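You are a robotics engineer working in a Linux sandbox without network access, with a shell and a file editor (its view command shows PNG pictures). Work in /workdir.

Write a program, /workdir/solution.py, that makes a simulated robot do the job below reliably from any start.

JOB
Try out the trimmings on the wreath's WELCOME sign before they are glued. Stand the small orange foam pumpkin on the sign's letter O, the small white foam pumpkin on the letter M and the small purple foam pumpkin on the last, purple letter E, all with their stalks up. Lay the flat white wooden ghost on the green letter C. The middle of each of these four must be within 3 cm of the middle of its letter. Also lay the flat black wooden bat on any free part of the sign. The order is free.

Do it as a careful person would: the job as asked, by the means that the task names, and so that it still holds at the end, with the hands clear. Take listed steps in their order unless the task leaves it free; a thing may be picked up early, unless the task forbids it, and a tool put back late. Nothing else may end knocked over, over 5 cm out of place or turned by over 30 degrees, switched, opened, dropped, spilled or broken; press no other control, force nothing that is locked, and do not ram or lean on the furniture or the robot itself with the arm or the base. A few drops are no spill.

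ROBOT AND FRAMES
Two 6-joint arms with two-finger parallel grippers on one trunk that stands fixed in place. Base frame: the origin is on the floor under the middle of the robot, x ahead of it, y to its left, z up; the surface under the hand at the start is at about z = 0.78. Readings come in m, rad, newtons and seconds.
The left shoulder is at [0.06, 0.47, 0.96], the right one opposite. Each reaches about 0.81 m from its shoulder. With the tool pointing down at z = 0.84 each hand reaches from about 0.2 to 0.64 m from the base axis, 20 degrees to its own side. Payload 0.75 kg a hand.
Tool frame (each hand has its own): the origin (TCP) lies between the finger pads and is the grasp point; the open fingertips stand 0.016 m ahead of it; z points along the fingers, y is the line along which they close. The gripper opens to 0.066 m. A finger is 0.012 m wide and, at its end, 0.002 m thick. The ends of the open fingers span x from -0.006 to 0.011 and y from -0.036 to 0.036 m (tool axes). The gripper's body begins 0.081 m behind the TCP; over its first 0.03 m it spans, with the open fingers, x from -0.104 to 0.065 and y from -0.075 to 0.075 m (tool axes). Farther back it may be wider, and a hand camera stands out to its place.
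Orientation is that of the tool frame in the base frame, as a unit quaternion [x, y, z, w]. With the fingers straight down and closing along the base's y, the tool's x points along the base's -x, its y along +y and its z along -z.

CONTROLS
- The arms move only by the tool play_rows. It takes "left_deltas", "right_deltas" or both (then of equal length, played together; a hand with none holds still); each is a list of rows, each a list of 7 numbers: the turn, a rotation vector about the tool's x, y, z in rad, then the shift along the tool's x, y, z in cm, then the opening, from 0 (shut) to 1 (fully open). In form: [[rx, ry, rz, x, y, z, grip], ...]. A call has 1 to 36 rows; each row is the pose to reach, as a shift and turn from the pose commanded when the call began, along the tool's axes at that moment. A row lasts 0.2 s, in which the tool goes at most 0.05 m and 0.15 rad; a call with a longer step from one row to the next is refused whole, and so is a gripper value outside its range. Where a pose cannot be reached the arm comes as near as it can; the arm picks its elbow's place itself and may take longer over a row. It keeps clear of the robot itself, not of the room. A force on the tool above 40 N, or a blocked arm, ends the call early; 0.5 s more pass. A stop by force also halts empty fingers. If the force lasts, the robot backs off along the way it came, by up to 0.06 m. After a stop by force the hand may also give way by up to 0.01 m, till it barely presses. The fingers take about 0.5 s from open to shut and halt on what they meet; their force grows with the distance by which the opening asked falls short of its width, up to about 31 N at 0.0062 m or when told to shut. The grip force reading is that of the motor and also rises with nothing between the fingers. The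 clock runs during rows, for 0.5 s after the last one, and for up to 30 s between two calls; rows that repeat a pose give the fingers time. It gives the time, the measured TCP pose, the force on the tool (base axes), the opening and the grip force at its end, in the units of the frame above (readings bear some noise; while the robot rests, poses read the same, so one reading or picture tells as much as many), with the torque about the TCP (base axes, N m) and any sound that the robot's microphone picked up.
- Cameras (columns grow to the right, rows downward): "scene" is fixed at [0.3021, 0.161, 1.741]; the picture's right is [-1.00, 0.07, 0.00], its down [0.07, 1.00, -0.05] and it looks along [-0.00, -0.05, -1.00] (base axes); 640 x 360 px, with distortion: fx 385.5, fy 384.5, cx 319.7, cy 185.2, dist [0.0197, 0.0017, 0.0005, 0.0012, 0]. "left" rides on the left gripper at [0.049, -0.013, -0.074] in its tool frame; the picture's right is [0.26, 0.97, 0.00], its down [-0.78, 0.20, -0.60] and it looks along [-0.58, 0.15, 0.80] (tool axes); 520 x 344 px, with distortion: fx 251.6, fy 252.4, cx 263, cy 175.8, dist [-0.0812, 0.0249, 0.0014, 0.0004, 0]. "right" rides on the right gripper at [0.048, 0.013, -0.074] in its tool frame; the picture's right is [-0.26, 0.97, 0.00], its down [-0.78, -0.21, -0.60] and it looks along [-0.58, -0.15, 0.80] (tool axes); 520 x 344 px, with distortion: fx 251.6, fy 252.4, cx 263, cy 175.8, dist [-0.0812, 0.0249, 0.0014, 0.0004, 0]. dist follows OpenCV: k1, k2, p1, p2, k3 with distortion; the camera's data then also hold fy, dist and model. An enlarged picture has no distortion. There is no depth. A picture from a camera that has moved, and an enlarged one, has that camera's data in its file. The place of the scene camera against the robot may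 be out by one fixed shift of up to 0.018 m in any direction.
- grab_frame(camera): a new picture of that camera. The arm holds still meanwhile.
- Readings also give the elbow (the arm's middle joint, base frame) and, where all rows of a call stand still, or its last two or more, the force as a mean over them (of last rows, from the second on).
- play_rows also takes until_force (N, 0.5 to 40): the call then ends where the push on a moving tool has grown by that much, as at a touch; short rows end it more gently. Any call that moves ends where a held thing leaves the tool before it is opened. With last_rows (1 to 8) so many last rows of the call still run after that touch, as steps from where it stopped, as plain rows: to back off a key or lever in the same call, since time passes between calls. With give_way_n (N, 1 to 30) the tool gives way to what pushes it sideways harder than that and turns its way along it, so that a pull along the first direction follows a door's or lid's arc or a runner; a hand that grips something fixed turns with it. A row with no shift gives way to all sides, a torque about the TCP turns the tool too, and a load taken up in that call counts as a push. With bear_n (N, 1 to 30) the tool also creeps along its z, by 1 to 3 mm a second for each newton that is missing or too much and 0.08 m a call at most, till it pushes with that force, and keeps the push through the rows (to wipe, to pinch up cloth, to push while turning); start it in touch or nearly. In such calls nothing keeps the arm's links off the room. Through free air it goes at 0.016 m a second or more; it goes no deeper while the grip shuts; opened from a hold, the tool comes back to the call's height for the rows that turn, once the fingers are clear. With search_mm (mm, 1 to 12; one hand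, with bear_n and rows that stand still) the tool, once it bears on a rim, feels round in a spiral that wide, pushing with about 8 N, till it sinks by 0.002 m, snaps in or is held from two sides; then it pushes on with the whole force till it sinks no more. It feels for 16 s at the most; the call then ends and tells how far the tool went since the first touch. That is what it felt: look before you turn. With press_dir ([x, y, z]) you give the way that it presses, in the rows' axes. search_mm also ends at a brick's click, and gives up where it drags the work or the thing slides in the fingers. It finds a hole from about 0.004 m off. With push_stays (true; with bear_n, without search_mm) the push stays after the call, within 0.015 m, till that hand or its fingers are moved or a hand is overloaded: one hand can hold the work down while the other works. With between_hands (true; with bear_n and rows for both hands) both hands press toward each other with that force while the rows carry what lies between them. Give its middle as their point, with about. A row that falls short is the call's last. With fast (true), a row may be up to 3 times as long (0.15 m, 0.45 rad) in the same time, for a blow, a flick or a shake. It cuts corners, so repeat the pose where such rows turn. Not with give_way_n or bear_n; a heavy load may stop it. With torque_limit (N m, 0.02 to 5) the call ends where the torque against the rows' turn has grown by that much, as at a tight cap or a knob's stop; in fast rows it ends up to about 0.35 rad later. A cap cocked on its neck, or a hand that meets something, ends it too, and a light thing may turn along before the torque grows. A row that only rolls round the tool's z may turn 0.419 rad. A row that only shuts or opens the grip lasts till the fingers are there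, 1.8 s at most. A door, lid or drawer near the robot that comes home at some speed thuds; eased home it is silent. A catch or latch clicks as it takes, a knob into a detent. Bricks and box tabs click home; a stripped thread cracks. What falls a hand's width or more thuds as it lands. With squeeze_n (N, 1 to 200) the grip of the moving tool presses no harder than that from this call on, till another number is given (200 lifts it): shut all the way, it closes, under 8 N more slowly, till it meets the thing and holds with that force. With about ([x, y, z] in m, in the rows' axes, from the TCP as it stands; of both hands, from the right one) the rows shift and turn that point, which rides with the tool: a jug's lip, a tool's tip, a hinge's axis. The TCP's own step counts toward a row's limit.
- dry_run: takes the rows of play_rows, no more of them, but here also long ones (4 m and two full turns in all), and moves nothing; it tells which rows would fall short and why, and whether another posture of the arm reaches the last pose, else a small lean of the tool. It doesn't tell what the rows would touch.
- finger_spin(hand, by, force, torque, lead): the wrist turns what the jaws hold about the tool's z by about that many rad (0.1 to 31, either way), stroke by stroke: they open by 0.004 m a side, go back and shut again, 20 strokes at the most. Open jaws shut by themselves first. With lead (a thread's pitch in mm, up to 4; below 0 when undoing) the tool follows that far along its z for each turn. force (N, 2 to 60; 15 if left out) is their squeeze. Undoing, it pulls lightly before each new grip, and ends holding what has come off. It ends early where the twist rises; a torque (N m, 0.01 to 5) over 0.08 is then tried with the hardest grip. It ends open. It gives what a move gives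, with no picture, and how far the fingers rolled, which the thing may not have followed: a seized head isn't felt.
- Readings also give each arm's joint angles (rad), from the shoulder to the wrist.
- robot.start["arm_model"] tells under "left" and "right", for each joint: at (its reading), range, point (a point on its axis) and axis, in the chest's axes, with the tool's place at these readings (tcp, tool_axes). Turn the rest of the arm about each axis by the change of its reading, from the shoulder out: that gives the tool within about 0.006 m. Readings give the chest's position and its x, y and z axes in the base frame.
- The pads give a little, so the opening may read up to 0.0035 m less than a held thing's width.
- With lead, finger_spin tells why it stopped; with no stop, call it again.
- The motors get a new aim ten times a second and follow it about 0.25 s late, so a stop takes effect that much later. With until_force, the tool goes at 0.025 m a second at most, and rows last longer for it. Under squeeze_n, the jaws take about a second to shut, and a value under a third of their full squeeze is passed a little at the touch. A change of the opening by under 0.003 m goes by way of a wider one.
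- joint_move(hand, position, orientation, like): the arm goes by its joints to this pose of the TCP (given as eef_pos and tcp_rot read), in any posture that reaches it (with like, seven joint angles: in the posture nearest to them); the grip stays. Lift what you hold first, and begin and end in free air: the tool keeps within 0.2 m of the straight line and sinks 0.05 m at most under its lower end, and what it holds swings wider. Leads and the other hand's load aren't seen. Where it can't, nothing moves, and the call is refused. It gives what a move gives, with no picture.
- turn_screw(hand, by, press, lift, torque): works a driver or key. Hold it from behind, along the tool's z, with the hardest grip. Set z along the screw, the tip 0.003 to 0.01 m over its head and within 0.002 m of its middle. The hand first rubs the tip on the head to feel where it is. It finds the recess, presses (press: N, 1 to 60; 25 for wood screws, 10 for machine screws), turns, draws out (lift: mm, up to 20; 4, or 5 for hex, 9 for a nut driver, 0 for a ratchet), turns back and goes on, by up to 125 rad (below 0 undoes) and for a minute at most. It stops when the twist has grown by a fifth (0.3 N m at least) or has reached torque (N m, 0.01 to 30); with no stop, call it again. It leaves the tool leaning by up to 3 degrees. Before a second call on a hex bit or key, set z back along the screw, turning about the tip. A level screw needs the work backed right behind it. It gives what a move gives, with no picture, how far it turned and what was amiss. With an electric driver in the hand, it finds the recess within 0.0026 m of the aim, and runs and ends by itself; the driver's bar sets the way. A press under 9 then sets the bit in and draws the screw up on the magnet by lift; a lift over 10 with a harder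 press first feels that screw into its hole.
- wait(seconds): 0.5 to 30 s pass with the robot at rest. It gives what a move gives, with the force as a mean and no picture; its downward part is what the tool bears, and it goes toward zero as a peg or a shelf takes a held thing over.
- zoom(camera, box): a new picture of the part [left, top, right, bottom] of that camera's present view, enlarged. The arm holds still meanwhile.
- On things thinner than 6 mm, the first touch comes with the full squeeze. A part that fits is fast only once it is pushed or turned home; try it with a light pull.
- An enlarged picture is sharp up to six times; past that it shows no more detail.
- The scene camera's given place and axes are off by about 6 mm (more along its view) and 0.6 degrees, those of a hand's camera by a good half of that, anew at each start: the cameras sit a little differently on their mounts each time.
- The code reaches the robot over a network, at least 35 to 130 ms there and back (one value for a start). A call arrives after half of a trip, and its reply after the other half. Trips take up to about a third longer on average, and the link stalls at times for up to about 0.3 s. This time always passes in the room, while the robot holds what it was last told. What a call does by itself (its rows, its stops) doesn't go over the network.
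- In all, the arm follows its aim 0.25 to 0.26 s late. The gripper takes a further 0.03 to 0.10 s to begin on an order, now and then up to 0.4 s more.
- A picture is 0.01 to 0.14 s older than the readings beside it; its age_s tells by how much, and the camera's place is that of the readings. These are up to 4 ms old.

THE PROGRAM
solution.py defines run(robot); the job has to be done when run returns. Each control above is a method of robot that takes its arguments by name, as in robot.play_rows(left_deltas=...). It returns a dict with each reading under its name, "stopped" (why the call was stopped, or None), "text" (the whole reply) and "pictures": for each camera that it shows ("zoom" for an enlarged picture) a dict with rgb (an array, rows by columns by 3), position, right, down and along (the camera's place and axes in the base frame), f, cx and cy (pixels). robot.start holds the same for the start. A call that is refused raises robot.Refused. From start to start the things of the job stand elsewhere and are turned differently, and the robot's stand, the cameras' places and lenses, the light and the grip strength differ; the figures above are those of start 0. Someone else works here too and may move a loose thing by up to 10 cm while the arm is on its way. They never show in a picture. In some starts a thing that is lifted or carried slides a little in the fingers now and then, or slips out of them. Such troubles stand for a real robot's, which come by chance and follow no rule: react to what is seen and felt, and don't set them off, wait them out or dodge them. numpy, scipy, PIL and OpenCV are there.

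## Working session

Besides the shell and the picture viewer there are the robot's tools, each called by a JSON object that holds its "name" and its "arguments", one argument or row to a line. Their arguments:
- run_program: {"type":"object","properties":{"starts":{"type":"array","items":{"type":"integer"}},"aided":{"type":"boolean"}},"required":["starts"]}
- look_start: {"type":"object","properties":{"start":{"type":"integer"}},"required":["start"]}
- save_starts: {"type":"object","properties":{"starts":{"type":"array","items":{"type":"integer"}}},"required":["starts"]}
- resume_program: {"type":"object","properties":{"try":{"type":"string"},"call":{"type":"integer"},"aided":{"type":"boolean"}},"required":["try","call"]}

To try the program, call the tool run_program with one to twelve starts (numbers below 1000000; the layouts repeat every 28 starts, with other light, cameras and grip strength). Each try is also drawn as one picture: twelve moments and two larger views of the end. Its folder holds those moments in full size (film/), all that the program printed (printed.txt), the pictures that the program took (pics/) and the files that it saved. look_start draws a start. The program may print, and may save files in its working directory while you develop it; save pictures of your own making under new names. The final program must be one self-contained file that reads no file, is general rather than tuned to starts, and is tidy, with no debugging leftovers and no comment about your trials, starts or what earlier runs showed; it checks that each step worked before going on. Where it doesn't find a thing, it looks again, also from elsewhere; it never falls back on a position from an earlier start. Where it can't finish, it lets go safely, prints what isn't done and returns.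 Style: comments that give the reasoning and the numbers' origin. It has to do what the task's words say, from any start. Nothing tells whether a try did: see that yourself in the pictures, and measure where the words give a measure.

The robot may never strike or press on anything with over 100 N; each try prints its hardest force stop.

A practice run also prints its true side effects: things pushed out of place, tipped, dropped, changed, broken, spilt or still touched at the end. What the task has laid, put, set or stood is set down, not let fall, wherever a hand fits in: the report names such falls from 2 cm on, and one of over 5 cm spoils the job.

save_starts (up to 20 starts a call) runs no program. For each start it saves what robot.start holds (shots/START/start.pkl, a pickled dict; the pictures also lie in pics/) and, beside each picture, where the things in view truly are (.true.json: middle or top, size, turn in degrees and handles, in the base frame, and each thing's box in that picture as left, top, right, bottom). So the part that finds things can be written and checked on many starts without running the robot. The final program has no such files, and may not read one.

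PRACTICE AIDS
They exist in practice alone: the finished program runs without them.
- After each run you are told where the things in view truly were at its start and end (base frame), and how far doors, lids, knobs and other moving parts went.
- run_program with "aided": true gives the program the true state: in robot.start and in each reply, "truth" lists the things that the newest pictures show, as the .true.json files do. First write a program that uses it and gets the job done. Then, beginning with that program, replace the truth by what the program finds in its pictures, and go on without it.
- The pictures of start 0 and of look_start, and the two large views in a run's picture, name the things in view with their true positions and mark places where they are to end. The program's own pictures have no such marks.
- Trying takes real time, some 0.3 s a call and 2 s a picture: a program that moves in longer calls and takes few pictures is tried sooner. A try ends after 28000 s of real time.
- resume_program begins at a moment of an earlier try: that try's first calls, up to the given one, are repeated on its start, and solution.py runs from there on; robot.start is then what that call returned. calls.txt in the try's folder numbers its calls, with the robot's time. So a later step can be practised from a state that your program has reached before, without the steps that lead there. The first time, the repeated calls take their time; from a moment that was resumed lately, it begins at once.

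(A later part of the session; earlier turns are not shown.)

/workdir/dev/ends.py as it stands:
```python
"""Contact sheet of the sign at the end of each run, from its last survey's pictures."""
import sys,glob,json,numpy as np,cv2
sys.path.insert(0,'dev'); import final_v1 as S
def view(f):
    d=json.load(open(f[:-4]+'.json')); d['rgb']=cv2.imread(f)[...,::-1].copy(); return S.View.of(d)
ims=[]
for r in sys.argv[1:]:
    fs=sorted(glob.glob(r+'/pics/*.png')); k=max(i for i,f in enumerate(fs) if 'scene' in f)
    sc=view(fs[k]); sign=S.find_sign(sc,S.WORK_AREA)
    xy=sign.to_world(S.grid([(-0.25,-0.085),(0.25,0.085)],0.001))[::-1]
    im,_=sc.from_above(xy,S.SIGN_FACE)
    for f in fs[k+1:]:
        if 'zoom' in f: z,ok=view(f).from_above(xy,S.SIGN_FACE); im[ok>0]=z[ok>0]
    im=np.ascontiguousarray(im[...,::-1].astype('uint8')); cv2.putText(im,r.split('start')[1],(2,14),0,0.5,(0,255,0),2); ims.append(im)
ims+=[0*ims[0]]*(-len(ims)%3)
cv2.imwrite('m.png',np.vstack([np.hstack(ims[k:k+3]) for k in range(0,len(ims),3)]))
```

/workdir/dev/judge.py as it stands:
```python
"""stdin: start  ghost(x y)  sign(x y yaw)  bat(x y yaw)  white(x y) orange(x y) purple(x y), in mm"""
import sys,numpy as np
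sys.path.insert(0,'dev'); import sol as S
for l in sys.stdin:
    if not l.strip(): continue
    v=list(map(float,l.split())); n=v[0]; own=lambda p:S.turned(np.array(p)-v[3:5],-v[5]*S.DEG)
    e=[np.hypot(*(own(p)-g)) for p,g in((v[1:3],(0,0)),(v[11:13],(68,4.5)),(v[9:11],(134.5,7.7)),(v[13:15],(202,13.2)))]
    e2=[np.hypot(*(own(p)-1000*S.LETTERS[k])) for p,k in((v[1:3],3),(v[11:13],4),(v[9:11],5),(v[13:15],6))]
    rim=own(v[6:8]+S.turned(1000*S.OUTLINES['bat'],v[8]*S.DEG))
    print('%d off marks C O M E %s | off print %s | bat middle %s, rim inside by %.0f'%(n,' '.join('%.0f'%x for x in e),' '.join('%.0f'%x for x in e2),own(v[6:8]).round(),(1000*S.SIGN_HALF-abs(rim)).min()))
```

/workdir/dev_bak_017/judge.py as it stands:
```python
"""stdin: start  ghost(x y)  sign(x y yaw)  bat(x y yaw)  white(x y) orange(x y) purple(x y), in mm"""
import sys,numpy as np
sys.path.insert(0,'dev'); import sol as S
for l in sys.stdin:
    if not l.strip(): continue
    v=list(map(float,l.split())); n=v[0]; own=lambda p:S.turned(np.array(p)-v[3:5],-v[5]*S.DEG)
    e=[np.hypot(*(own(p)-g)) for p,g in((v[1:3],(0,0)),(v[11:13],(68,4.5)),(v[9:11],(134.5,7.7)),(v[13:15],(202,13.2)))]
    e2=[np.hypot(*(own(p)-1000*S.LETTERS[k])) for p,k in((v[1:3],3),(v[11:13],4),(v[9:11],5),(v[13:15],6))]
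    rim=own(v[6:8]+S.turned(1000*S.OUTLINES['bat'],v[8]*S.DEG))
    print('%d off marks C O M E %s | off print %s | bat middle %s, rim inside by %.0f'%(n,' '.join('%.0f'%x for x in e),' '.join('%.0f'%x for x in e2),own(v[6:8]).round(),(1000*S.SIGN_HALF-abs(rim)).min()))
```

View /workdir/m.png

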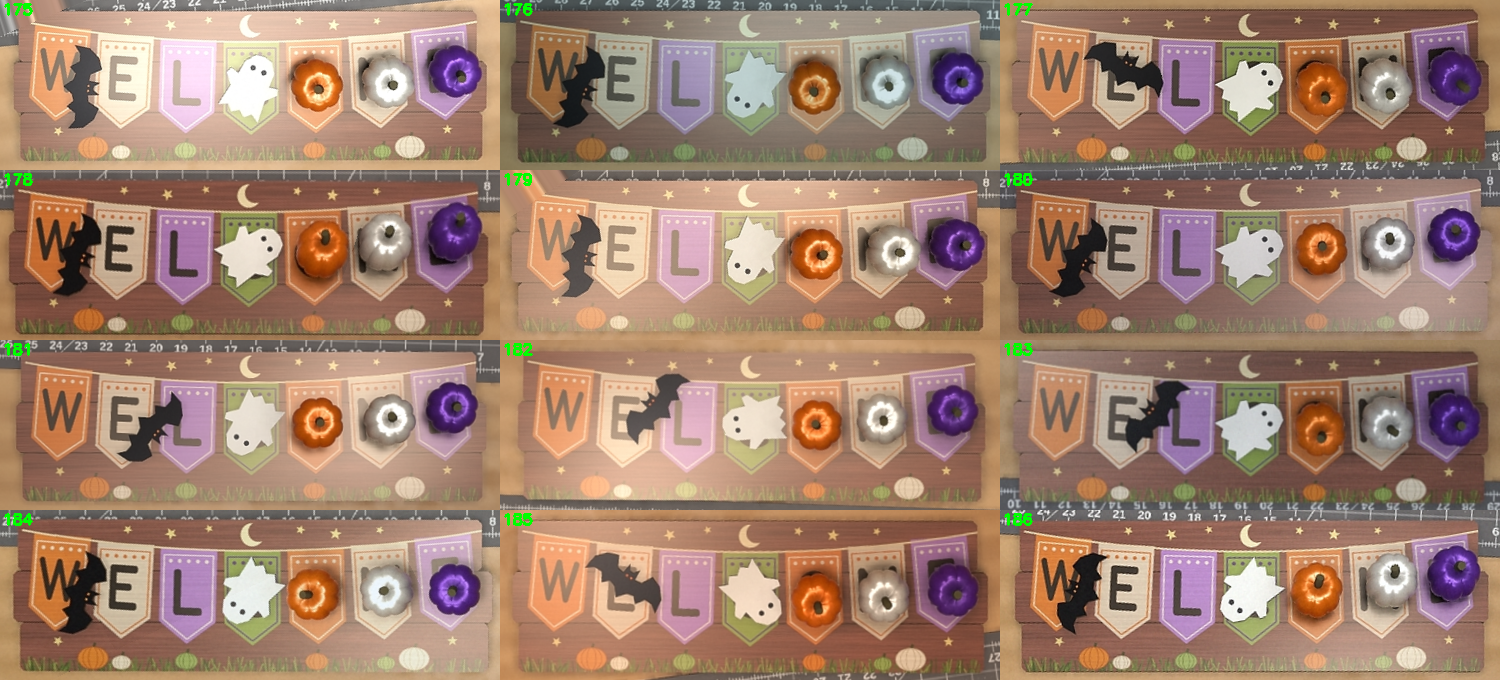

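{"name": "run_program", "arguments": {
  "starts": [187,188,189,190,191,192,193,194,195,196,197,198]
}}

```text
start 187: the program ran to its end; ended at 333 s after 154 calls; force stops 0; side effects: none; picture: runs/036_start187/film.png
truly, at the start (base frame, m): wooden ghost middle [0.286, 0.165, 0.781], turned -172.0 degrees; welcome sign middle [0.467, 0.078, 0.783], turned -96.0 degrees; wooden bat middle [0.444, 0.374, 0.781], turned -109.0 degrees; foam pumpkin middle [0.401, -0.232, 0.804], turned 165.0 degrees; sign face top [0.455, -0.043, 0.784], turned -96.0 degrees; foam pumpkin middle [0.276, 0.065, 0.804], turned -162.0 degrees; foam pumpkin middle [0.48, -0.282, 0.804], turned 9.0 degrees
truly, at the end (base frame, m): wooden ghost middle [0.466, 0.084, 0.786], turned -169.0 degrees; welcome sign middle [0.467, 0.078, 0.783], turned -95.0 degrees; wooden bat middle [0.484, 0.247, 0.786], turned 160.0 degrees; foam pumpkin middle [0.463, -0.057, 0.808], turned -165.0 degrees; sign face top [0.455, -0.043, 0.784], turned -96.0 degrees; foam pumpkin middle [0.462, 0.016, 0.808], turned -164.0 degrees; foam pumpkin middle [0.461, -0.123, 0.808], turned 20.0 degrees; flat striped mesh piece middle [0.612, 0.65, 0.782], its own corners [[0.517, 0.777, 0.787], [0.517, 0.523, 0.79], [0.707, 0.523, 0.79], [0.708, 0.777, 0.787]], 100% lying open
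All five trimmings are in place.

start 188: the program ran to its end; ended at 336 s after 150 calls; force stops 0; side effects: none; picture: runs/036_start188/film.png
truly, at the start (base frame, m): wooden ghost middle [0.366, 0.155, 0.781], turned -112.0 degrees; welcome sign middle [0.484, 0.06, 0.783], turned -90.0 degrees; wooden bat middle [0.27, 0.424, 0.781], turned -92.0 degrees; foam pumpkin middle [0.336, -0.163, 0.804], turned -176.0 degrees; sign face top [0.484, -0.062, 0.784], turned -91.0 degrees; foam pumpkin middle [0.352, 0.063, 0.804], turned -86.0 degrees; foam pumpkin middle [0.43, -0.234, 0.804], turned -59.0 degrees
truly, at the end (base frame, m): wooden ghost middle [0.483, 0.062, 0.786], turned -130.0 degrees; welcome sign middle [0.484, 0.06, 0.783], turned -90.0 degrees; wooden bat middle [0.485, 0.171, 0.786], turned -49.0 degrees; foam pumpkin middle [0.489, -0.078, 0.809], turned -155.0 degrees; sign face top [0.484, -0.062, 0.784], turned -91.0 degrees; foam pumpkin middle [0.486, -0.004, 0.808], turned -96.0 degrees; foam pumpkin middle [0.498, -0.141, 0.809], turned -60.0 degrees
All five trimmings are in place.

start 189: the program ran to its end; ended at 328 s after 152 calls; force stops 0; side effects: none; picture: runs/036_start189/film.png
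truly, at the start (base frame, m): wooden ghost middle [0.227, 0.213, 0.781], turned -84.0 degrees; welcome sign middle [0.447, 0.048, 0.783], turned -78.0 degrees; wooden bat middle [0.372, 0.396, 0.781], turned 16.0 degrees; foam pumpkin middle [0.252, -0.095, 0.804], turned 175.0 degrees; sign face top [0.472, -0.071, 0.785], turned -79.0 degrees; foam pumpkin middle [0.263, 0.085, 0.804], turned -73.0 degrees; foam pumpkin middle [0.414, -0.308, 0.804], turned -59.0 degrees
truly, at the end (base frame, m): wooden ghost middle [0.446, 0.048, 0.786], turned -89.0 degrees; welcome sign middle [0.447, 0.048, 0.783], turned -78.0 degrees; wooden bat middle [0.416, 0.2, 0.786], turned -30.0 degrees; foam pumpkin middle [0.48, -0.086, 0.809], turned -165.0 degrees; sign face top [0.472, -0.071, 0.785], turned -79.0 degrees; foam pumpkin middle [0.462, -0.011, 0.809], turned -44.0 degrees; foam pumpkin middle [0.504, -0.143, 0.81], turned -47.0 degrees; flat striped mesh piece middle [0.562, 0.65, 0.782], its own corners [[0.467, 0.777, 0.787], [0.467, 0.523, 0.79], [0.657, 0.523, 0.79], [0.657, 0.777, 0.787]], 100% lying open; small bowl middle [0.61, -0.68, 0.801], turned -90.0 degrees
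All five trimmings are in place.

start 190: the program ran to its end; ended at 327 s after 163 calls; force stops 0; side effects: none; picture: runs/036_start190/film.png
truly, at the start (base frame, m): wooden ghost middle [0.231, 0.208, 0.781], turned -83.0 degrees; welcome sign middle [0.425, 0.221, 0.783], turned -93.0 degrees; wooden bat middle [0.253, 0.414, 0.781], turned -68.0 degrees; foam pumpkin middle [0.229, -0.051, 0.804], turned -127.0 degrees; sign face top [0.418, 0.1, 0.784], turned -94.0 degrees; foam pumpkin middle [0.258, 0.096, 0.804], turned 97.0 degrees; foam pumpkin middle [0.36, -0.196, 0.804], turned -9.0 degrees
truly, at the end (base frame, m): wooden ghost middle [0.425, 0.218, 0.786], turned -81.0 degrees; welcome sign middle [0.425, 0.218, 0.783], turned -93.0 degrees; wooden bat middle [0.431, 0.314, 0.786], turned -27.0 degrees; foam pumpkin middle [0.428, 0.083, 0.808], turned 163.0 degrees; sign face top [0.419, 0.096, 0.784], turned -93.0 degrees; foam pumpkin middle [0.425, 0.151, 0.808], turned 77.0 degrees; foam pumpkin middle [0.424, 0.016, 0.808], turned 0.0 degrees; flat striped mesh piece middle [0.562, 0.7, 0.782], its own corners [[0.467, 0.827, 0.787], [0.467, 0.573, 0.79], [0.657, 0.573, 0.79], [0.658, 0.827, 0.787]], 100% lying open; small bowl middle [0.61, -0.63, 0.801], turned -90.0 degrees
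All five trimmings are in place.

start 191: the program ran to its end; ended at 455 s after 200 calls; force stops 0; side effects: none; picture: runs/036_start191/film.png
truly, at the start (base frame, m): wooden ghost middle [0.279, 0.173, 0.781], turned 92.0 degrees; welcome sign middle [0.475, 0.064, 0.783], turned 94.0 degrees; wooden bat middle [0.299, 0.373, 0.781], turned 168.0 degrees; foam pumpkin middle [0.346, -0.1, 0.804], turned 3.0 degrees; sign face top [0.466, 0.185, 0.784], turned 94.0 degrees; foam pumpkin middle [0.299, 0.055, 0.804], turned 121.0 degrees; foam pumpkin middle [0.493, -0.345, 0.804], turned -118.0 degrees; flat striped mesh piece middle [0.612, 0.65, 0.782], its own corners [[0.517, 0.777, 0.787], [0.517, 0.523, 0.79], [0.707, 0.523, 0.79], [0.708, 0.777, 0.787]], 100% lying open; tied mesh curl middle [0.777, 0.208, 0.824], its own corners [[0.758, 0.268, 0.803], [0.824, 0.181, 0.826], [0.809, 0.165, 0.824], [0.72, 0.222, 0.812]], 82% lying open
truly, at the end (base frame, m): wooden ghost middle [0.469, 0.068, 0.786], turned 50.0 degrees; welcome sign middle [0.475, 0.064, 0.783], turned 94.0 degrees; wooden bat middle [0.468, -0.058, 0.786], turned 60.0 degrees; foam pumpkin middle [0.455, 0.198, 0.808], turned -14.0 degrees; sign face top [0.467, 0.185, 0.784], turned 94.0 degrees; foam pumpkin middle [0.463, 0.134, 0.808], turned 129.0 degrees; foam pumpkin middle [0.44, 0.261, 0.808], turned -43.0 degrees
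Fetching the bat: stopped in row 24 (left hand): the held thing left the tool; the commanded pose is now the measured one
All five trimmings are in place.

start 192: the program ran to its end; ended at 434 s after 195 calls; force stops 0; side effects: none; picture: runs/036_start192/film.png
truly, at the start (base frame, m): wooden ghost middle [0.298, 0.265, 0.781], turned 85.0 degrees; welcome sign middle [0.479, 0.077, 0.783], turned 90.0 degrees; wooden bat middle [0.412, 0.472, 0.781], turned 9.0 degrees; foam pumpkin middle [0.293, -0.034, 0.804], turned 6.0 degrees; sign face top [0.479, 0.199, 0.784], turned 89.0 degrees; foam pumpkin middle [0.332, 0.034, 0.804], turned 81.0 degrees; foam pumpkin middle [0.356, -0.172, 0.804], turned -82.0 degrees
truly, at the end (base frame, m): wooden ghost middle [0.473, 0.079, 0.786], turned 77.0 degrees; welcome sign middle [0.479, 0.077, 0.783], turned 90.0 degrees; wooden bat middle [0.455, 0.0, 0.785], turned -51.0 degrees; foam pumpkin middle [0.464, 0.214, 0.808], turned 46.0 degrees; sign face top [0.479, 0.199, 0.784], turned 89.0 degrees; foam pumpkin middle [0.471, 0.142, 0.808], turned 91.0 degrees; foam pumpkin middle [0.46, 0.277, 0.808], turned -95.0 degrees; flat striped mesh piece middle [0.612, 0.7, 0.782], its own corners [[0.517, 0.827, 0.787], [0.517, 0.573, 0.79], [0.707, 0.573, 0.79], [0.708, 0.827, 0.787]], 100% lying open
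Fetching the ghost: stopped in row 10 (left hand): the held thing left the tool; the commanded pose is now the measured one
All five trimmings are in place.

start 193: the program ran to its end; ended at 339 s after 152 calls; force stops 0; side effects: none; picture: runs/036_start193/film.png
truly, at the start (base frame, m): wooden ghost middle [0.298, 0.199, 0.781], turned -85.0 degrees; welcome sign middle [0.501, 0.126, 0.783], turned -77.0 degrees; wooden bat middle [0.352, 0.449, 0.781], turned 9.0 degrees; foam pumpkin middle [0.296, -0.114, 0.804], turned -55.0 degrees; sign face top [0.529, 0.007, 0.785], turned -77.0 degrees; foam pumpkin middle [0.309, 0.004, 0.804], turned 78.0 degrees; foam pumpkin middle [0.381, -0.209, 0.804], turned 179.0 degrees
truly, at the end (base frame, m): wooden ghost middle [0.504, 0.126, 0.786], turned -118.0 degrees; welcome sign middle [0.501, 0.125, 0.783], turned -77.0 degrees; wooden bat middle [0.462, 0.29, 0.786], turned -10.0 degrees; foam pumpkin middle [0.542, -0.003, 0.809], turned -45.0 degrees; sign face top [0.528, 0.007, 0.785], turned -78.0 degrees; foam pumpkin middle [0.518, 0.062, 0.809], turned 88.0 degrees; foam pumpkin middle [0.558, -0.064, 0.81], turned 160.0 degrees; flat striped mesh piece middle [0.612, 0.7, 0.782], its own corners [[0.517, 0.827, 0.787], [0.517, 0.573, 0.79], [0.707, 0.573, 0.79], [0.708, 0.827, 0.787]], 100% lying open
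All five trimmings are in place.

start 194: the program ran to its end; ended at 387 s after 192 calls; force stops 0; side effects: none; picture: runs/036_start194/film.png
truly, at the start (base frame, m): wooden ghost middle [0.393, 0.275, 0.781], turned -79.0 degrees; welcome sign middle [0.515, 0.248, 0.783], turned -96.0 degrees; wooden bat middle [0.388, 0.467, 0.781], turned 19.0 degrees; foam pumpkin middle [0.401, -0.076, 0.804], turned -171.0 degrees; sign face top [0.503, 0.127, 0.784], turned -96.0 degrees; foam pumpkin middle [0.328, 0.155, 0.804], turned -6.0 degrees; foam pumpkin middle [0.501, -0.167, 0.804], turned -144.0 degrees; flat striped mesh piece middle [0.662, 0.7, 0.782], its own corners [[0.567, 0.827, 0.787], [0.567, 0.573, 0.79], [0.757, 0.573, 0.79], [0.757, 0.827, 0.787]], 100% lying open
truly, at the end (base frame, m): wooden ghost middle [0.517, 0.251, 0.786], turned -110.0 degrees; welcome sign middle [0.519, 0.249, 0.783], turned -95.0 degrees; wooden bat middle [0.539, 0.416, 0.786], turned 0.0 degrees; foam pumpkin middle [0.511, 0.122, 0.808], turned -180.0 degrees; sign face top [0.507, 0.129, 0.784], turned -96.0 degrees; foam pumpkin middle [0.509, 0.185, 0.808], turned -38.0 degrees; foam pumpkin middle [0.511, 0.053, 0.808], turned -116.0 degrees
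All five trimmings are in place.

start 195: the program ran to its end; ended at 442 s after 202 calls; force stops 0; side effects: none; picture: runs/036_start195/film.png
truly, at the start (base frame, m): wooden ghost middle [0.327, 0.196, 0.781], turned 108.0 degrees; welcome sign middle [0.453, 0.075, 0.783], turned 78.0 degrees; wooden bat middle [0.389, 0.486, 0.781], turned 100.0 degrees; foam pumpkin middle [0.275, -0.152, 0.804], turned 104.0 degrees; sign face top [0.478, 0.194, 0.784], turned 77.0 degrees; foam pumpkin middle [0.321, 0.054, 0.804], turned 88.0 degrees; foam pumpkin middle [0.483, -0.317, 0.804], turned 131.0 degrees; tied mesh curl middle [0.776, 0.258, 0.824], its own corners [[0.758, 0.318, 0.803], [0.824, 0.231, 0.826], [0.809, 0.216, 0.824], [0.72, 0.272, 0.812]], 82% lying open
truly, at the end (base frame, m): wooden ghost middle [0.451, 0.076, 0.786], turned 51.0 degrees; welcome sign middle [0.453, 0.075, 0.783], turned 78.0 degrees; wooden bat middle [0.419, -0.014, 0.785], turned 120.0 degrees; foam pumpkin middle [0.472, 0.203, 0.809], turned 95.0 degrees; sign face top [0.478, 0.194, 0.784], turned 77.0 degrees; foam pumpkin middle [0.464, 0.141, 0.809], turned 77.0 degrees; foam pumpkin middle [0.481, 0.27, 0.809], turned -148.0 degrees
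All five trimmings are in place.

start 196: the program ran to its end; ended at 329 s after 149 calls; force stops 0; side effects: none; picture: runs/036_start196/film.png
truly, at the start (base frame, m): wooden ghost middle [0.328, 0.108, 0.781], turned -90.0 degrees; welcome sign middle [0.484, 0.06, 0.783], turned -90.0 degrees; wooden bat middle [0.467, 0.363, 0.781], turned -63.0 degrees; foam pumpkin middle [0.345, -0.144, 0.804], turned 114.0 degrees; sign face top [0.484, -0.062, 0.784], turned -91.0 degrees; foam pumpkin middle [0.277, -0.008, 0.804], turned 23.0 degrees; foam pumpkin middle [0.468, -0.216, 0.804], turned -108.0 degrees; tied mesh curl middle [0.776, 0.208, 0.824], its own corners [[0.758, 0.268, 0.803], [0.824, 0.181, 0.826], [0.809, 0.166, 0.824], [0.72, 0.222, 0.812]], 82% lying open
truly, at the end (base frame, m): wooden ghost middle [0.485, 0.06, 0.786], turned -129.0 degrees; welcome sign middle [0.484, 0.06, 0.783], turned -90.0 degrees; wooden bat middle [0.483, 0.168, 0.786], turned -50.0 degrees; foam pumpkin middle [0.49, -0.075, 0.809], turned 136.0 degrees; sign face top [0.484, -0.062, 0.784], turned -91.0 degrees; foam pumpkin middle [0.489, -0.004, 0.809], turned 34.0 degrees; foam pumpkin middle [0.498, -0.14, 0.809], turned -111.0 degrees; flat striped mesh piece middle [0.612, 0.65, 0.782], its own corners [[0.517, 0.777, 0.787], [0.517, 0.523, 0.79], [0.707, 0.523, 0.79], [0.707, 0.777, 0.787]], 100% lying open
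All five trimmings are in place.

start 197: the program ran to its end; ended at 346 s after 162 calls; force stops 0; side effects: none; picture: runs/036_start197/film.png
truly, at the start (base frame, m): wooden ghost middle [0.324, 0.228, 0.781], turned 171.0 degrees; welcome sign middle [0.534, 0.06, 0.783], turned -90.0 degrees; wooden bat middle [0.503, 0.375, 0.781], turned -48.0 degrees; foam pumpkin middle [0.368, -0.21, 0.804], turned 66.0 degrees; sign face top [0.534, -0.062, 0.784], turned -91.0 degrees; foam pumpkin middle [0.401, 0.108, 0.804], turned -99.0 degrees; foam pumpkin middle [0.462, -0.395, 0.804], turned 94.0 degrees
truly, at the end (base frame, m): wooden ghost middle [0.53, 0.06, 0.786], turned 148.0 degrees; welcome sign middle [0.533, 0.059, 0.783], turned -90.0 degrees; wooden bat middle [0.534, 0.197, 0.786], turned -40.0 degrees; foam pumpkin middle [0.541, -0.08, 0.809], turned 84.0 degrees; sign face top [0.533, -0.063, 0.784], turned -91.0 degrees; foam pumpkin middle [0.533, -0.005, 0.808], turned -81.0 degrees; foam pumpkin middle [0.546, -0.139, 0.809], turned 101.0 degrees
All five trimmings are in place.

start 198: the program ran to its end; ended at 400 s after 174 calls; force stops 0; side effects: none; picture: runs/036_start198/film.png
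truly, at the start (base frame, m): wooden ghost middle [0.318, 0.225, 0.781], turned -58.0 degrees; welcome sign middle [0.483, 0.127, 0.783], turned 91.0 degrees; wooden bat middle [0.386, 0.385, 0.781], turned -104.0 degrees; foam pumpkin middle [0.296, -0.103, 0.804], turned -110.0 degrees; sign face top [0.482, 0.249, 0.784], turned 90.0 degrees; foam pumpkin middle [0.33, 0.03, 0.804], turned -90.0 degrees; foam pumpkin middle [0.444, -0.359, 0.804], turned 150.0 degrees
truly, at the end (base frame, m): wooden ghost middle [0.482, 0.13, 0.786], turned -120.0 degrees; welcome sign middle [0.483, 0.127, 0.783], turned 91.0 degrees; wooden bat middle [0.466, 0.047, 0.785], turned 139.0 degrees; foam pumpkin middle [0.473, 0.262, 0.808], turned -109.0 degrees; sign face top [0.482, 0.248, 0.784], turned 90.0 degrees; foam pumpkin middle [0.478, 0.194, 0.808], turned -91.0 degrees; foam pumpkin middle [0.468, 0.327, 0.808], turned -102.0 degrees; flat striped mesh piece middle [0.612, 0.65, 0.782], its own corners [[0.517, 0.777, 0.787], [0.517, 0.523, 0.79], [0.707, 0.523, 0.79], [0.707, 0.777, 0.787]], 100% lying open
All five trimmings are in place.
```

```bash
cd /workdir && python3 dev/judge.py <<'E'
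187 466 84 467 78 -95 484 247 160 463 -57 462 16 461 -123
188 483 62 484 60 -90 485 171 -49 489 -78 486 -4 498 -141
189 446 48 447 48 -78 416 200 -30 480 -86 462 -11 504 -143
190 425 218 425 218 -93 431 314 -27 428 83 425 151 424 16
191 469 68 475 64 94 468 -58 60 455 198 463 134 440 261
192 473 79 479 77 90 455 0 -51 464 214 471 142 460 277
193 504 126 501 125 -77 462 290 -10 542 -3 518 62 558 -64
194 517 251 519 249 -95 539 416 0 511 122 509 185 511 53
195 451 76 453 75 78 419 -14 120 472 203 464 141 481 270
196 485 60 484 60 -90 483 168 -50 490 -75 489 -4 498 -140
197 530 60 533 59 -90 534 197 -40 541 -80 533 -5 546 -139
198 482 130 483 127 91 466 47 139 473 262 478 194 468 327
E
python3 dev/ends.py runs/036_*
```

```text
187 off marks C O M E 6 7 0 2 | off print 6 3 6 8 | bat middle [-170.    2.], rim inside by 30
188 off marks C O M E 2 5 4 1 | off print 3 1 9 8 | bat middle [-111.    1.], rim inside by 41
189 off marks C O M E 1 7 5 4 | off print 2 4 9 5 | bat middle [-155.    1.], rim inside by 38
190 off marks C O M E 0 1 2 4 | off print 1 3 6 10 | bat middle [-96.   1.], rim inside by 33
191 off marks C O M E 7 4 3 9 | off print 6 8 7 9 | bat middle [-121.   15.], rim inside by 30
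192 off marks C O M E 6 5 8 6 | off print 5 6 11 8 | bat middle [-77.  24.], rim inside by 16
193 off marks C O M E 3 3 4 5 | off print 2 1 6 4 | bat middle [-170.   -1.], rim inside by 31
194 off marks C O M E 3 10 9 7 | off print 4 7 4 6 | bat middle [-168.    5.], rim inside by 27
195 off marks C O M E 2 2 5 5 | off print 1 2 1 3 | bat middle [-94.  15.], rim inside by 29
196 off marks C O M E 1 4 2 2 | off print 0 3 6 7 | bat middle [-108.   -1.], rim inside by 39
197 off marks C O M E 3 6 5 4 | off print 4 3 10 5 | bat middle [-138.    1.], rim inside by 37
198 off marks C O M E 3 1 1 2 | off print 3 3 6 7 | bat middle [-80.  18.], rim inside by 24
```

View /workdir/m.png

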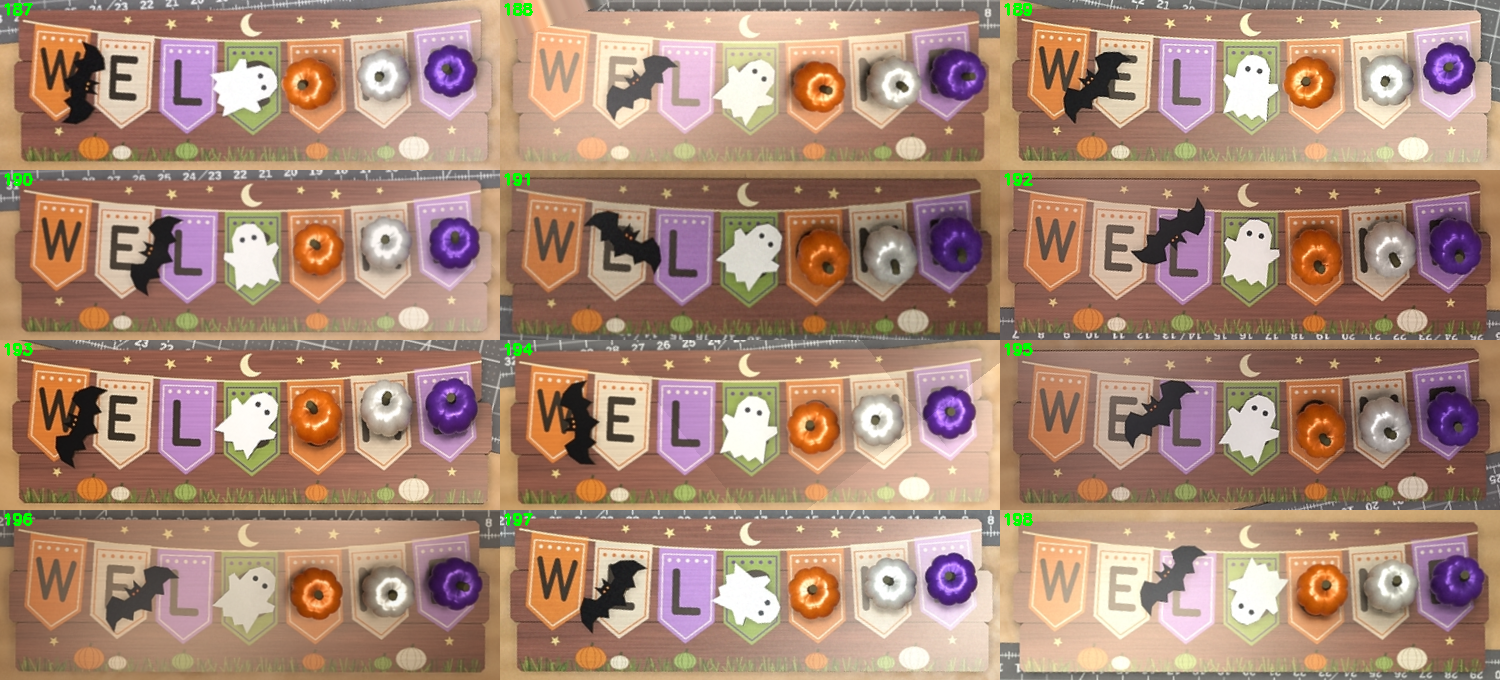

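{"name": "run_program", "arguments": {
  "starts": [199,200,201,202,51234,130077,277801,345678,498213,612345,777001,903456]
}}

```text
start 199: the program ran to its end; ended at 465 s after 232 calls; force stops 0; side effects: none; picture: runs/037_start199/film.png
truly, at the start (base frame, m): wooden ghost middle [0.273, 0.273, 0.781], turned 99.0 degrees; welcome sign middle [0.403, 0.092, 0.783], turned 89.0 degrees; wooden bat middle [0.322, 0.4, 0.781], turned 15.0 degrees; foam pumpkin middle [0.235, -0.113, 0.804], turned 121.0 degrees; sign face top [0.407, 0.213, 0.784], turned 88.0 degrees; foam pumpkin middle [0.231, 0.104, 0.804], turned 17.0 degrees; foam pumpkin middle [0.393, -0.342, 0.804], turned 3.0 degrees; tied mesh curl middle [0.758, 0.055, 0.814], its own corners [[0.771, 0.044, 0.81], [0.77, 0.085, 0.813], [0.754, 0.08, 0.812], [0.743, 0.027, 0.81]], 100% lying open; tied mesh curl middle [0.727, 0.208, 0.824], its own corners [[0.708, 0.268, 0.803], [0.774, 0.181, 0.826], [0.759, 0.165, 0.824], [0.67, 0.222, 0.812]], 82% lying open
truly, at the end (base frame, m): wooden ghost middle [0.401, 0.094, 0.785], turned 50.0 degrees; welcome sign middle [0.404, 0.092, 0.783], turned 89.0 degrees; wooden bat middle [0.389, -0.007, 0.785], turned -59.0 degrees; foam pumpkin middle [0.399, 0.223, 0.808], turned 171.0 degrees; sign face top [0.407, 0.213, 0.784], turned 88.0 degrees; foam pumpkin middle [0.401, 0.159, 0.808], turned -32.0 degrees; foam pumpkin middle [0.394, 0.292, 0.808], turned 73.0 degrees; flat striped mesh piece middle [0.562, 0.65, 0.782], its own corners [[0.467, 0.777, 0.787], [0.467, 0.523, 0.79], [0.657, 0.523, 0.79], [0.658, 0.777, 0.787]], 100% lying open
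Fetching the ghost: it is no longer where it was
All five trimmings are in place.

start 200: the program ran to its end; ended at 404 s after 181 calls; force stops 0; side effects: none; picture: runs/037_start200/film.png
truly, at the start (base frame, m): wooden ghost middle [0.27, 0.292, 0.781], turned -111.0 degrees; welcome sign middle [0.417, 0.096, 0.783], turned 84.0 degrees; wooden bat middle [0.296, 0.42, 0.781], turned 154.0 degrees; foam pumpkin middle [0.24, 0.012, 0.804], turned -4.0 degrees; sign face top [0.431, 0.216, 0.784], turned 83.0 degrees; foam pumpkin middle [0.279, 0.103, 0.804], turned 179.0 degrees; foam pumpkin middle [0.428, -0.29, 0.804], turned 143.0 degrees
truly, at the end (base frame, m): wooden ghost middle [0.415, 0.094, 0.786], turned -130.0 degrees; welcome sign middle [0.418, 0.095, 0.783], turned 84.0 degrees; wooden bat middle [0.389, 0.0, 0.785], turned 119.0 degrees; foam pumpkin middle [0.426, 0.227, 0.809], turned -44.0 degrees; sign face top [0.431, 0.216, 0.784], turned 83.0 degrees; foam pumpkin middle [0.42, 0.162, 0.808], turned 169.0 degrees; foam pumpkin middle [0.424, 0.297, 0.809], turned 127.0 degrees; flat striped mesh piece middle [0.562, 0.7, 0.782], its own corners [[0.467, 0.827, 0.787], [0.467, 0.573, 0.79], [0.657, 0.573, 0.79], [0.658, 0.827, 0.787]], 100% lying open
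All five trimmings are in place.

start 201: the program ran to its end; ended at 541 s after 243 calls; force stops 0; side effects: none; picture: runs/037_start201/film.png
truly, at the start (base frame, m): wooden ghost middle [0.307, 0.222, 0.781], turned -2.0 degrees; welcome sign middle [0.477, 0.034, 0.783], turned -87.0 degrees; wooden bat middle [0.312, 0.298, 0.781], turned 25.0 degrees; foam pumpkin middle [0.325, -0.117, 0.804], turned -162.0 degrees; sign face top [0.484, -0.087, 0.784], turned -87.0 degrees; foam pumpkin middle [0.326, 0.062, 0.804], turned 114.0 degrees; foam pumpkin middle [0.493, -0.368, 0.804], turned 55.0 degrees
truly, at the end (base frame, m): wooden ghost middle [0.477, 0.035, 0.786], turned 31.0 degrees; welcome sign middle [0.473, 0.036, 0.783], turned -86.0 degrees; wooden bat middle [0.466, 0.201, 0.786], turned -10.0 degrees; foam pumpkin middle [0.489, -0.099, 0.809], turned -135.0 degrees; sign face top [0.481, -0.085, 0.784], turned -87.0 degrees; foam pumpkin middle [0.482, -0.029, 0.809], turned 145.0 degrees; foam pumpkin middle [0.498, -0.16, 0.809], turned 56.0 degrees
Fetching the ghost: stopped in row 10 (left hand): the held thing left the tool; the commanded pose is now the measured one
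Fetching the ghost: stopped in row 12 (left hand): the held thing left the tool; the commanded pose is now the measured one
Fetching the purple pumpkin: it is no longer where it was
Fetching the bat: stopped in row 11 (left hand): the held thing left the tool; the commanded pose is now the measured one
Fetching the bat: the fingers missed it
All five trimmings are in place.

start 202: the program ran to its end; ended at 328 s after 164 calls; force stops 0; side effects: none; picture: runs/037_start202/film.png
truly, at the start (base frame, m): wooden ghost middle [0.366, 0.199, 0.781], turned -98.0 degrees; welcome sign middle [0.484, 0.11, 0.783], turned -90.0 degrees; wooden bat middle [0.392, 0.459, 0.781], turned -73.0 degrees; foam pumpkin middle [0.275, -0.126, 0.804], turned -4.0 degrees; sign face top [0.484, -0.012, 0.784], turned -91.0 degrees; foam pumpkin middle [0.276, 0.028, 0.804], turned 17.0 degrees; foam pumpkin middle [0.414, -0.264, 0.804], turned 164.0 degrees; tied mesh curl middle [0.777, 0.258, 0.824], its own corners [[0.758, 0.318, 0.803], [0.824, 0.231, 0.826], [0.809, 0.215, 0.824], [0.72, 0.272, 0.812]], 82% lying open
truly, at the end (base frame, m): wooden ghost middle [0.486, 0.112, 0.786], turned -119.0 degrees; welcome sign middle [0.484, 0.11, 0.783], turned -90.0 degrees; wooden bat middle [0.486, 0.203, 0.786], turned -40.0 degrees; foam pumpkin middle [0.491, -0.026, 0.809], turned 36.0 degrees; sign face top [0.484, -0.012, 0.784], turned -91.0 degrees; foam pumpkin middle [0.489, 0.045, 0.809], turned 16.0 degrees; foam pumpkin middle [0.499, -0.09, 0.809], turned 164.0 degrees; flat striped mesh piece middle [0.612, 0.7, 0.782], its own corners [[0.517, 0.827, 0.787], [0.517, 0.573, 0.79], [0.707, 0.573, 0.79], [0.708, 0.827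, 0.787]], 100% lying open
All five trimmings are in place.

start 51234: the program ran to its end; ended at 421 s after 201 calls; force stops 0; side effects: none; picture: runs/037_start51234/film.png
truly, at the start (base frame, m): wooden ghost middle [0.231, 0.208, 0.781], turned -83.0 degrees; welcome sign middle [0.425, 0.221, 0.783], turned -93.0 degrees; wooden bat middle [0.253, 0.414, 0.781], turned -68.0 degrees; foam pumpkin middle [0.229, -0.051, 0.804], turned -127.0 degrees; sign face top [0.418, 0.1, 0.784], turned -94.0 degrees; foam pumpkin middle [0.258, 0.096, 0.804], turned 97.0 degrees; foam pumpkin middle [0.36, -0.196, 0.804], turned -9.0 degrees
truly, at the end (base frame, m): wooden ghost middle [0.423, 0.22, 0.786], turned -81.0 degrees; welcome sign middle [0.423, 0.219, 0.783], turned -93.0 degrees; wooden bat middle [0.431, 0.347, 0.786], turned -20.0 degrees; foam pumpkin middle [0.422, 0.087, 0.808], turned -178.0 degrees; sign face top [0.417, 0.097, 0.784], turned -94.0 degrees; foam pumpkin middle [0.423, 0.152, 0.808], turned 87.0 degrees; foam pumpkin middle [0.428, 0.018, 0.809], turned -9.0 degrees; flat striped mesh piece middle [0.562, 0.7, 0.782], its own corners [[0.467, 0.827, 0.787], [0.467, 0.573, 0.79], [0.657, 0.573, 0.79], [0.658, 0.827, 0.787]], 100% lying open; small bowl middle [0.61, -0.63, 0.801], turned -90.0 degrees
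Fetching the bat: the fingers missed it
Fetching the bat: stopped in row 19 (left hand): the held thing left the tool; the commanded pose is now the measured one
All five trimmings are in place.

start 130077: the program ran to its end; ended at 501 s after 224 calls; force stops 0; side effects: none; picture: runs/037_start130077/film.png
truly, at the start (base frame, m): wooden ghost middle [0.276, 0.152, 0.781], turned 5.0 degrees; welcome sign middle [0.463, 0.019, 0.783], turned 82.0 degrees; wooden bat middle [0.425, 0.357, 0.781], turned -140.0 degrees; foam pumpkin middle [0.276, -0.176, 0.804], turned 28.0 degrees; sign face top [0.48, 0.139, 0.784], turned 81.0 degrees; foam pumpkin middle [0.297, -0.006, 0.804], turned 16.0 degrees; foam pumpkin middle [0.416, -0.373, 0.804], turned 97.0 degrees
truly, at the end (base frame, m): wooden ghost middle [0.462, 0.025, 0.786], turned -56.0 degrees; welcome sign middle [0.463, 0.019, 0.783], turned 82.0 degrees; wooden bat middle [0.43, -0.102, 0.785], turned 49.0 degrees; foam pumpkin middle [0.474, 0.15, 0.809], turned 58.0 degrees; sign face top [0.48, 0.139, 0.784], turned 81.0 degrees; foam pumpkin middle [0.468, 0.085, 0.809], turned -4.0 degrees; foam pumpkin middle [0.478, 0.218, 0.809], turned -163.0 degrees; flat striped mesh piece middle [0.612, 0.6, 0.782], its own corners [[0.517, 0.727, 0.787], [0.517, 0.473, 0.79], [0.707, 0.473, 0.79], [0.708, 0.727, 0.787]], 100% lying open
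All five trimmings are in place.

start 277801: the program ran to its end; ended at 360 s after 178 calls; force stops 0; side effects: none; picture: runs/037_start277801/film.png
truly, at the start (base frame, m): wooden ghost middle [0.363, 0.191, 0.781], turned 97.0 degrees; welcome sign middle [0.476, 0.074, 0.783], turned -89.0 degrees; wooden bat middle [0.289, 0.43, 0.781], turned 117.0 degrees; foam pumpkin middle [0.287, -0.063, 0.804], turned 42.0 degrees; sign face top [0.479, -0.048, 0.784], turned -89.0 degrees; foam pumpkin middle [0.319, 0.038, 0.804], turned -164.0 degrees; foam pumpkin middle [0.432, -0.323, 0.804], turned 159.0 degrees
truly, at the end (base frame, m): wooden ghost middle [0.477, 0.073, 0.786], turned 49.0 degrees; welcome sign middle [0.476, 0.074, 0.783], turned -89.0 degrees; wooden bat middle [0.476, 0.184, 0.786], turned 141.0 degrees; foam pumpkin middle [0.49, -0.064, 0.809], turned 61.0 degrees; sign face top [0.479, -0.047, 0.784], turned -89.0 degrees; foam pumpkin middle [0.479, 0.013, 0.808], turned -145.0 degrees; foam pumpkin middle [0.495, -0.126, 0.809], turned 170.0 degrees; flat striped mesh piece middle [0.612, 0.7, 0.782], its own corners [[0.517, 0.827, 0.787], [0.517, 0.573, 0.79], [0.707, 0.573, 0.79], [0.708, 0.827, 0.787]], 100% lying open
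Fetching the orange pumpkin: it is no longer where it was
All five trimmings are in place.

start 345678: the program ran to its end; ended at 340 s after 162 calls; force stops 0; side effects: none; picture: runs/037_start345678/film.png
truly, at the start (base frame, m): wooden ghost middle [0.319, 0.195, 0.781], turned 92.0 degrees; welcome sign middle [0.48, 0.064, 0.783], turned -87.0 degrees; wooden bat middle [0.397, 0.476, 0.781], turned -12.0 degrees; foam pumpkin middle [0.295, -0.148, 0.804], turned 18.0 degrees; sign face top [0.486, -0.057, 0.784], turned -88.0 degrees; foam pumpkin middle [0.277, 0.115, 0.804], turned -3.0 degrees; foam pumpkin middle [0.401, -0.278, 0.804], turned -160.0 degrees
truly, at the end (base frame, m): wooden ghost middle [0.484, 0.063, 0.786], turned 60.0 degrees; welcome sign middle [0.479, 0.064, 0.783], turned -87.0 degrees; wooden bat middle [0.473, 0.235, 0.786], turned -20.0 degrees; foam pumpkin middle [0.494, -0.072, 0.809], turned 48.0 degrees; sign face top [0.484, -0.057, 0.784], turned -88.0 degrees; foam pumpkin middle [0.489, 0.002, 0.809], turned -32.0 degrees; foam pumpkin middle [0.502, -0.133, 0.809], turned -159.0 degrees
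All five trimmings are in place.

start 498213: the program ran to its end; ended at 510 s after 226 calls; force stops 0; side effects: none; picture: runs/037_start498213/film.png
truly, at the start (base frame, m): wooden ghost middle [0.287, 0.169, 0.781], turned -24.0 degrees; welcome sign middle [0.42, 0.035, 0.783], turned 86.0 degrees; wooden bat middle [0.281, 0.281, 0.781], turned 77.0 degrees; foam pumpkin middle [0.296, -0.202, 0.804], turned -122.0 degrees; sign face top [0.428, 0.157, 0.784], turned 86.0 degrees; foam pumpkin middle [0.261, 0.002, 0.804], turned -91.0 degrees; foam pumpkin middle [0.35, -0.366, 0.804], turned 9.0 degrees; tied mesh curl middle [0.727, 0.158, 0.824], its own corners [[0.708, 0.218, 0.803], [0.774, 0.131, 0.826], [0.759, 0.115, 0.824], [0.67, 0.172, 0.812]], 82% lying open; tied mesh curl middle [0.763, 0.167, 0.834], its own corners [[0.766, 0.212, 0.806], [0.779, 0.121, 0.842], [0.775, 0.121, 0.844], [0.754, 0.21, 0.807]], 57% lying open; tied mesh curl middle [0.75, 0.094, 0.832], its own corners [[0.747, 0.121, 0.834], [0.78, 0.111, 0.832], [0.772, 0.085, 0.828], [0.721, 0.065, 0.819]], 100% lying open
truly, at the end (base frame, m): wooden ghost middle [0.419, 0.037, 0.786], turned 29.0 degrees; welcome sign middle [0.42, 0.035, 0.783], turned 86.0 degrees; wooden bat middle [0.397, -0.086, 0.785], turned 60.0 degrees; foam pumpkin middle [0.422, 0.167, 0.808], turned -123.0 degrees; sign face top [0.428, 0.156, 0.784], turned 86.0 degrees; foam pumpkin middle [0.42, 0.102, 0.808], turned -121.0 degrees; foam pumpkin middle [0.421, 0.238, 0.808], turned 70.0 degrees; flat striped mesh piece middle [0.562, 0.6, 0.782], its own corners [[0.467, 0.727, 0.787], [0.467, 0.473, 0.79], [0.657, 0.473, 0.79], [0.658, 0.727, 0.787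]], 100% lying open; small bowl middle [0.61, -0.73, 0.801], turned -90.0 degrees
All five trimmings are in place.

start 612345: the program ran to its end; ended at 338 s after 150 calls; force stops 0; side effects: none; picture: runs/037_start612345/film.png
truly, at the start (base frame, m): wooden ghost middle [0.363, 0.191, 0.781], turned 97.0 degrees; welcome sign middle [0.476, 0.074, 0.783], turned -89.0 degrees; wooden bat middle [0.289, 0.43, 0.781], turned 117.0 degrees; foam pumpkin middle [0.287, -0.063, 0.804], turned 42.0 degrees; sign face top [0.479, -0.047, 0.784], turned -89.0 degrees; foam pumpkin middle [0.319, 0.038, 0.804], turned -164.0 degrees; foam pumpkin middle [0.432, -0.323, 0.804], turned 159.0 degrees
truly, at the end (base frame, m): wooden ghost middle [0.478, 0.075, 0.786], turned 50.0 degrees; welcome sign middle [0.477, 0.074, 0.783], turned -88.0 degrees; wooden bat middle [0.473, 0.183, 0.786], turned 140.0 degrees; foam pumpkin middle [0.487, -0.067, 0.809], turned 64.0 degrees; sign face top [0.479, -0.048, 0.784], turned -89.0 degrees; foam pumpkin middle [0.482, 0.009, 0.809], turned -164.0 degrees; foam pumpkin middle [0.498, -0.126, 0.809], turned 171.0 degrees; flat striped mesh piece middle [0.612, 0.7, 0.782], its own corners [[0.517, 0.827, 0.787], [0.517, 0.573, 0.79], [0.707, 0.573, 0.79], [0.707, 0.827, 0.787]], 100% lying open
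All five trimmings are in place.

start 777001: the program ran to its end; ended at 346 s after 153 calls; force stops 0; side effects: none; picture: runs/037_start777001/film.png
truly, at the start (base frame, m): wooden ghost middle [0.324, 0.228, 0.781], turned 171.0 degrees; welcome sign middle [0.534, 0.06, 0.783], turned -90.0 degrees; wooden bat middle [0.503, 0.375, 0.781], turned -48.0 degrees; foam pumpkin middle [0.368, -0.21, 0.804], turned 65.0 degrees; sign face top [0.534, -0.062, 0.784], turned -91.0 degrees; foam pumpkin middle [0.401, 0.108, 0.804], turned -99.0 degrees; foam pumpkin middle [0.462, -0.395, 0.804], turned 94.0 degrees
truly, at the end (base frame, m): wooden ghost middle [0.536, 0.059, 0.786], turned 148.0 degrees; welcome sign middle [0.534, 0.06, 0.783], turned -90.0 degrees; wooden bat middle [0.537, 0.184, 0.786], turned -39.0 degrees; foam pumpkin middle [0.539, -0.077, 0.809], turned 123.0 degrees; sign face top [0.534, -0.062, 0.784], turned -91.0 degrees; foam pumpkin middle [0.534, -0.005, 0.808], turned -90.0 degrees; foam pumpkin middle [0.548, -0.14, 0.809], turned 104.0 degrees
All five trimmings are in place.

start 903456: the program ran to its end; ended at 331 s after 147 calls; force stops 0; side effects: none; picture: runs/037_start903456/film.png
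truly, at the start (base frame, m): wooden ghost middle [0.354, 0.031, 0.781], turned 82.0 degrees; welcome sign middle [0.478, 0.087, 0.783], turned -88.0 degrees; wooden bat middle [0.328, 0.379, 0.781], turned -150.0 degrees; foam pumpkin middle [0.295, -0.134, 0.804], turned 6.0 degrees; sign face top [0.482, -0.035, 0.784], turned -89.0 degrees; foam pumpkin middle [0.318, -0.063, 0.804], turned 11.0 degrees; foam pumpkin middle [0.366, -0.281, 0.804], turned -49.0 degrees
truly, at the end (base frame, m): wooden ghost middle [0.479, 0.089, 0.786], turned 61.0 degrees; welcome sign middle [0.477, 0.087, 0.783], turned -88.0 degrees; wooden bat middle [0.47, 0.255, 0.786], turned 161.0 degrees; foam pumpkin middle [0.49, -0.047, 0.809], turned 36.0 degrees; sign face top [0.481, -0.034, 0.784], turned -89.0 degrees; foam pumpkin middle [0.482, 0.023, 0.809], turned 11.0 degrees; foam pumpkin middle [0.499, -0.111, 0.809], turned -46.0 degrees; flat striped mesh piece middle [0.612, 0.6, 0.782], its own corners [[0.517, 0.727, 0.787], [0.517, 0.473, 0.79], [0.707, 0.473, 0.79], [0.708, 0.727, 0.787]], 100% lying open
All five trimmings are in place.
```

```bash
cd /workdir && python3 dev/judge.py <<'E'
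199 401 94 404 92 89 389 -7 -59 399 223 401 159 394 292
200 415 94 418 95 84 389 0 119 426 227 420 162 424 297
201 477 35 473 36 -86 466 201 -10 489 -99 482 -29 498 -160
202 486 112 484 110 -90 486 203 -40 491 -26 489 45 499 -90
51234 423 220 423 219 -93 431 347 -20 422 87 423 152 428 18
130077 462 25 463 19 82 430 -102 49 474 150 468 85 478 218
277801 477 73 476 74 -89 476 184 141 490 -64 479 13 495 -126
345678 484 63 479 64 -87 473 235 -20 494 -72 489 2 502 -133
498213 419 37 420 35 86 397 -86 60 422 167 420 102 421 238
612345 478 75 477 74 -88 473 183 140 487 -67 482 9 498 -126
777001 536 59 534 60 -90 537 184 -39 539 -77 534 -5 548 -140
903456 479 89 477 87 -88 470 255 161 490 -47 482 23 499 -111
E
python3 dev/ends.py runs/037_*; cat runs/03[567]_*/printed.txt | sed -E 's/in row [0-9]+ //' | sort | uniq -c; md5sum solution.py dev/final_v3.py runs/037_start903456/solution.py; grep -nE "open\(|pickle|debug|truth|imread|imwrite" solution.py; python3 -m pyflakes solution.py 2>&1 | head
```

```text
199 off marks C O M E 4 1 4 2 | off print 3 3 2 6 | bat middle [-99.  13.], rim inside by 31
200 off marks C O M E 3 1 3 2 | off print 2 3 3 8 | bat middle [-98.  19.], rim inside by 26
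201 off marks C O M E 4 3 2 5 | off print 3 2 7 5 | bat middle [-165.    5.], rim inside by 31
202 off marks C O M E 3 3 2 3 | off print 2 3 7 7 | bat middle [-93.   2.], rim inside by 38
51234 off marks C O M E 1 1 3 3 | off print 1 3 3 7 | bat middle [-128.    1.], rim inside by 33
130077 off marks C O M E 6 2 3 3 | off print 6 2 2 6 | bat middle [-124.   16.], rim inside by 30
277801 off marks C O M E 1 7 5 3 | off print 1 4 10 7 | bat middle [-110.    2.], rim inside by 34
345678 off marks C O M E 5 6 2 4 | off print 4 5 8 5 | bat middle [-171.    3.], rim inside by 33
498213 off marks C O M E 2 1 3 1 | off print 2 3 3 9 | bat middle [-122.   15.], rim inside by 34
612345 off marks C O M E 1 3 7 2 | off print 1 1 12 7 | bat middle [-109.   -0.], rim inside by 37
777001 off marks C O M E 2 5 4 2 | off print 1 3 8 7 | bat middle [-124.    3.], rim inside by 38
903456 off marks C O M E 3 4 1 4 | off print 2 0 6 5 | bat middle [-168.   -1.], rim inside by 33
     36 All five trimmings are in place.
      1 Fetching the bat: it is no longer where it was
      3 Fetching the bat: stopped (left hand): the held thing left the tool; the commanded pose is now the measured one
      2 Fetching the bat: the fingers missed it
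      1 Fetching the ghost: it is no longer where it was
      4 Fetching the ghost: stopped (left hand): the held thing left the tool; the commanded pose is now the measured one
      1 Fetching the orange pumpkin: it is no longer where it was
      1 Fetching the purple pumpkin: it has to be taken another way
      1 Fetching the purple pumpkin: it is no longer where it was
      2 Fetching the white pumpkin: it is no longer where it was
5db667bf260833377335ee47a82bf159  solution.py
5db667bf260833377335ee47a82bf159  dev/final_v3.py
5db667bf260833377335ee47a82bf159  runs/037_start903456/solution.py
python3.13: No module named pyflakes
```

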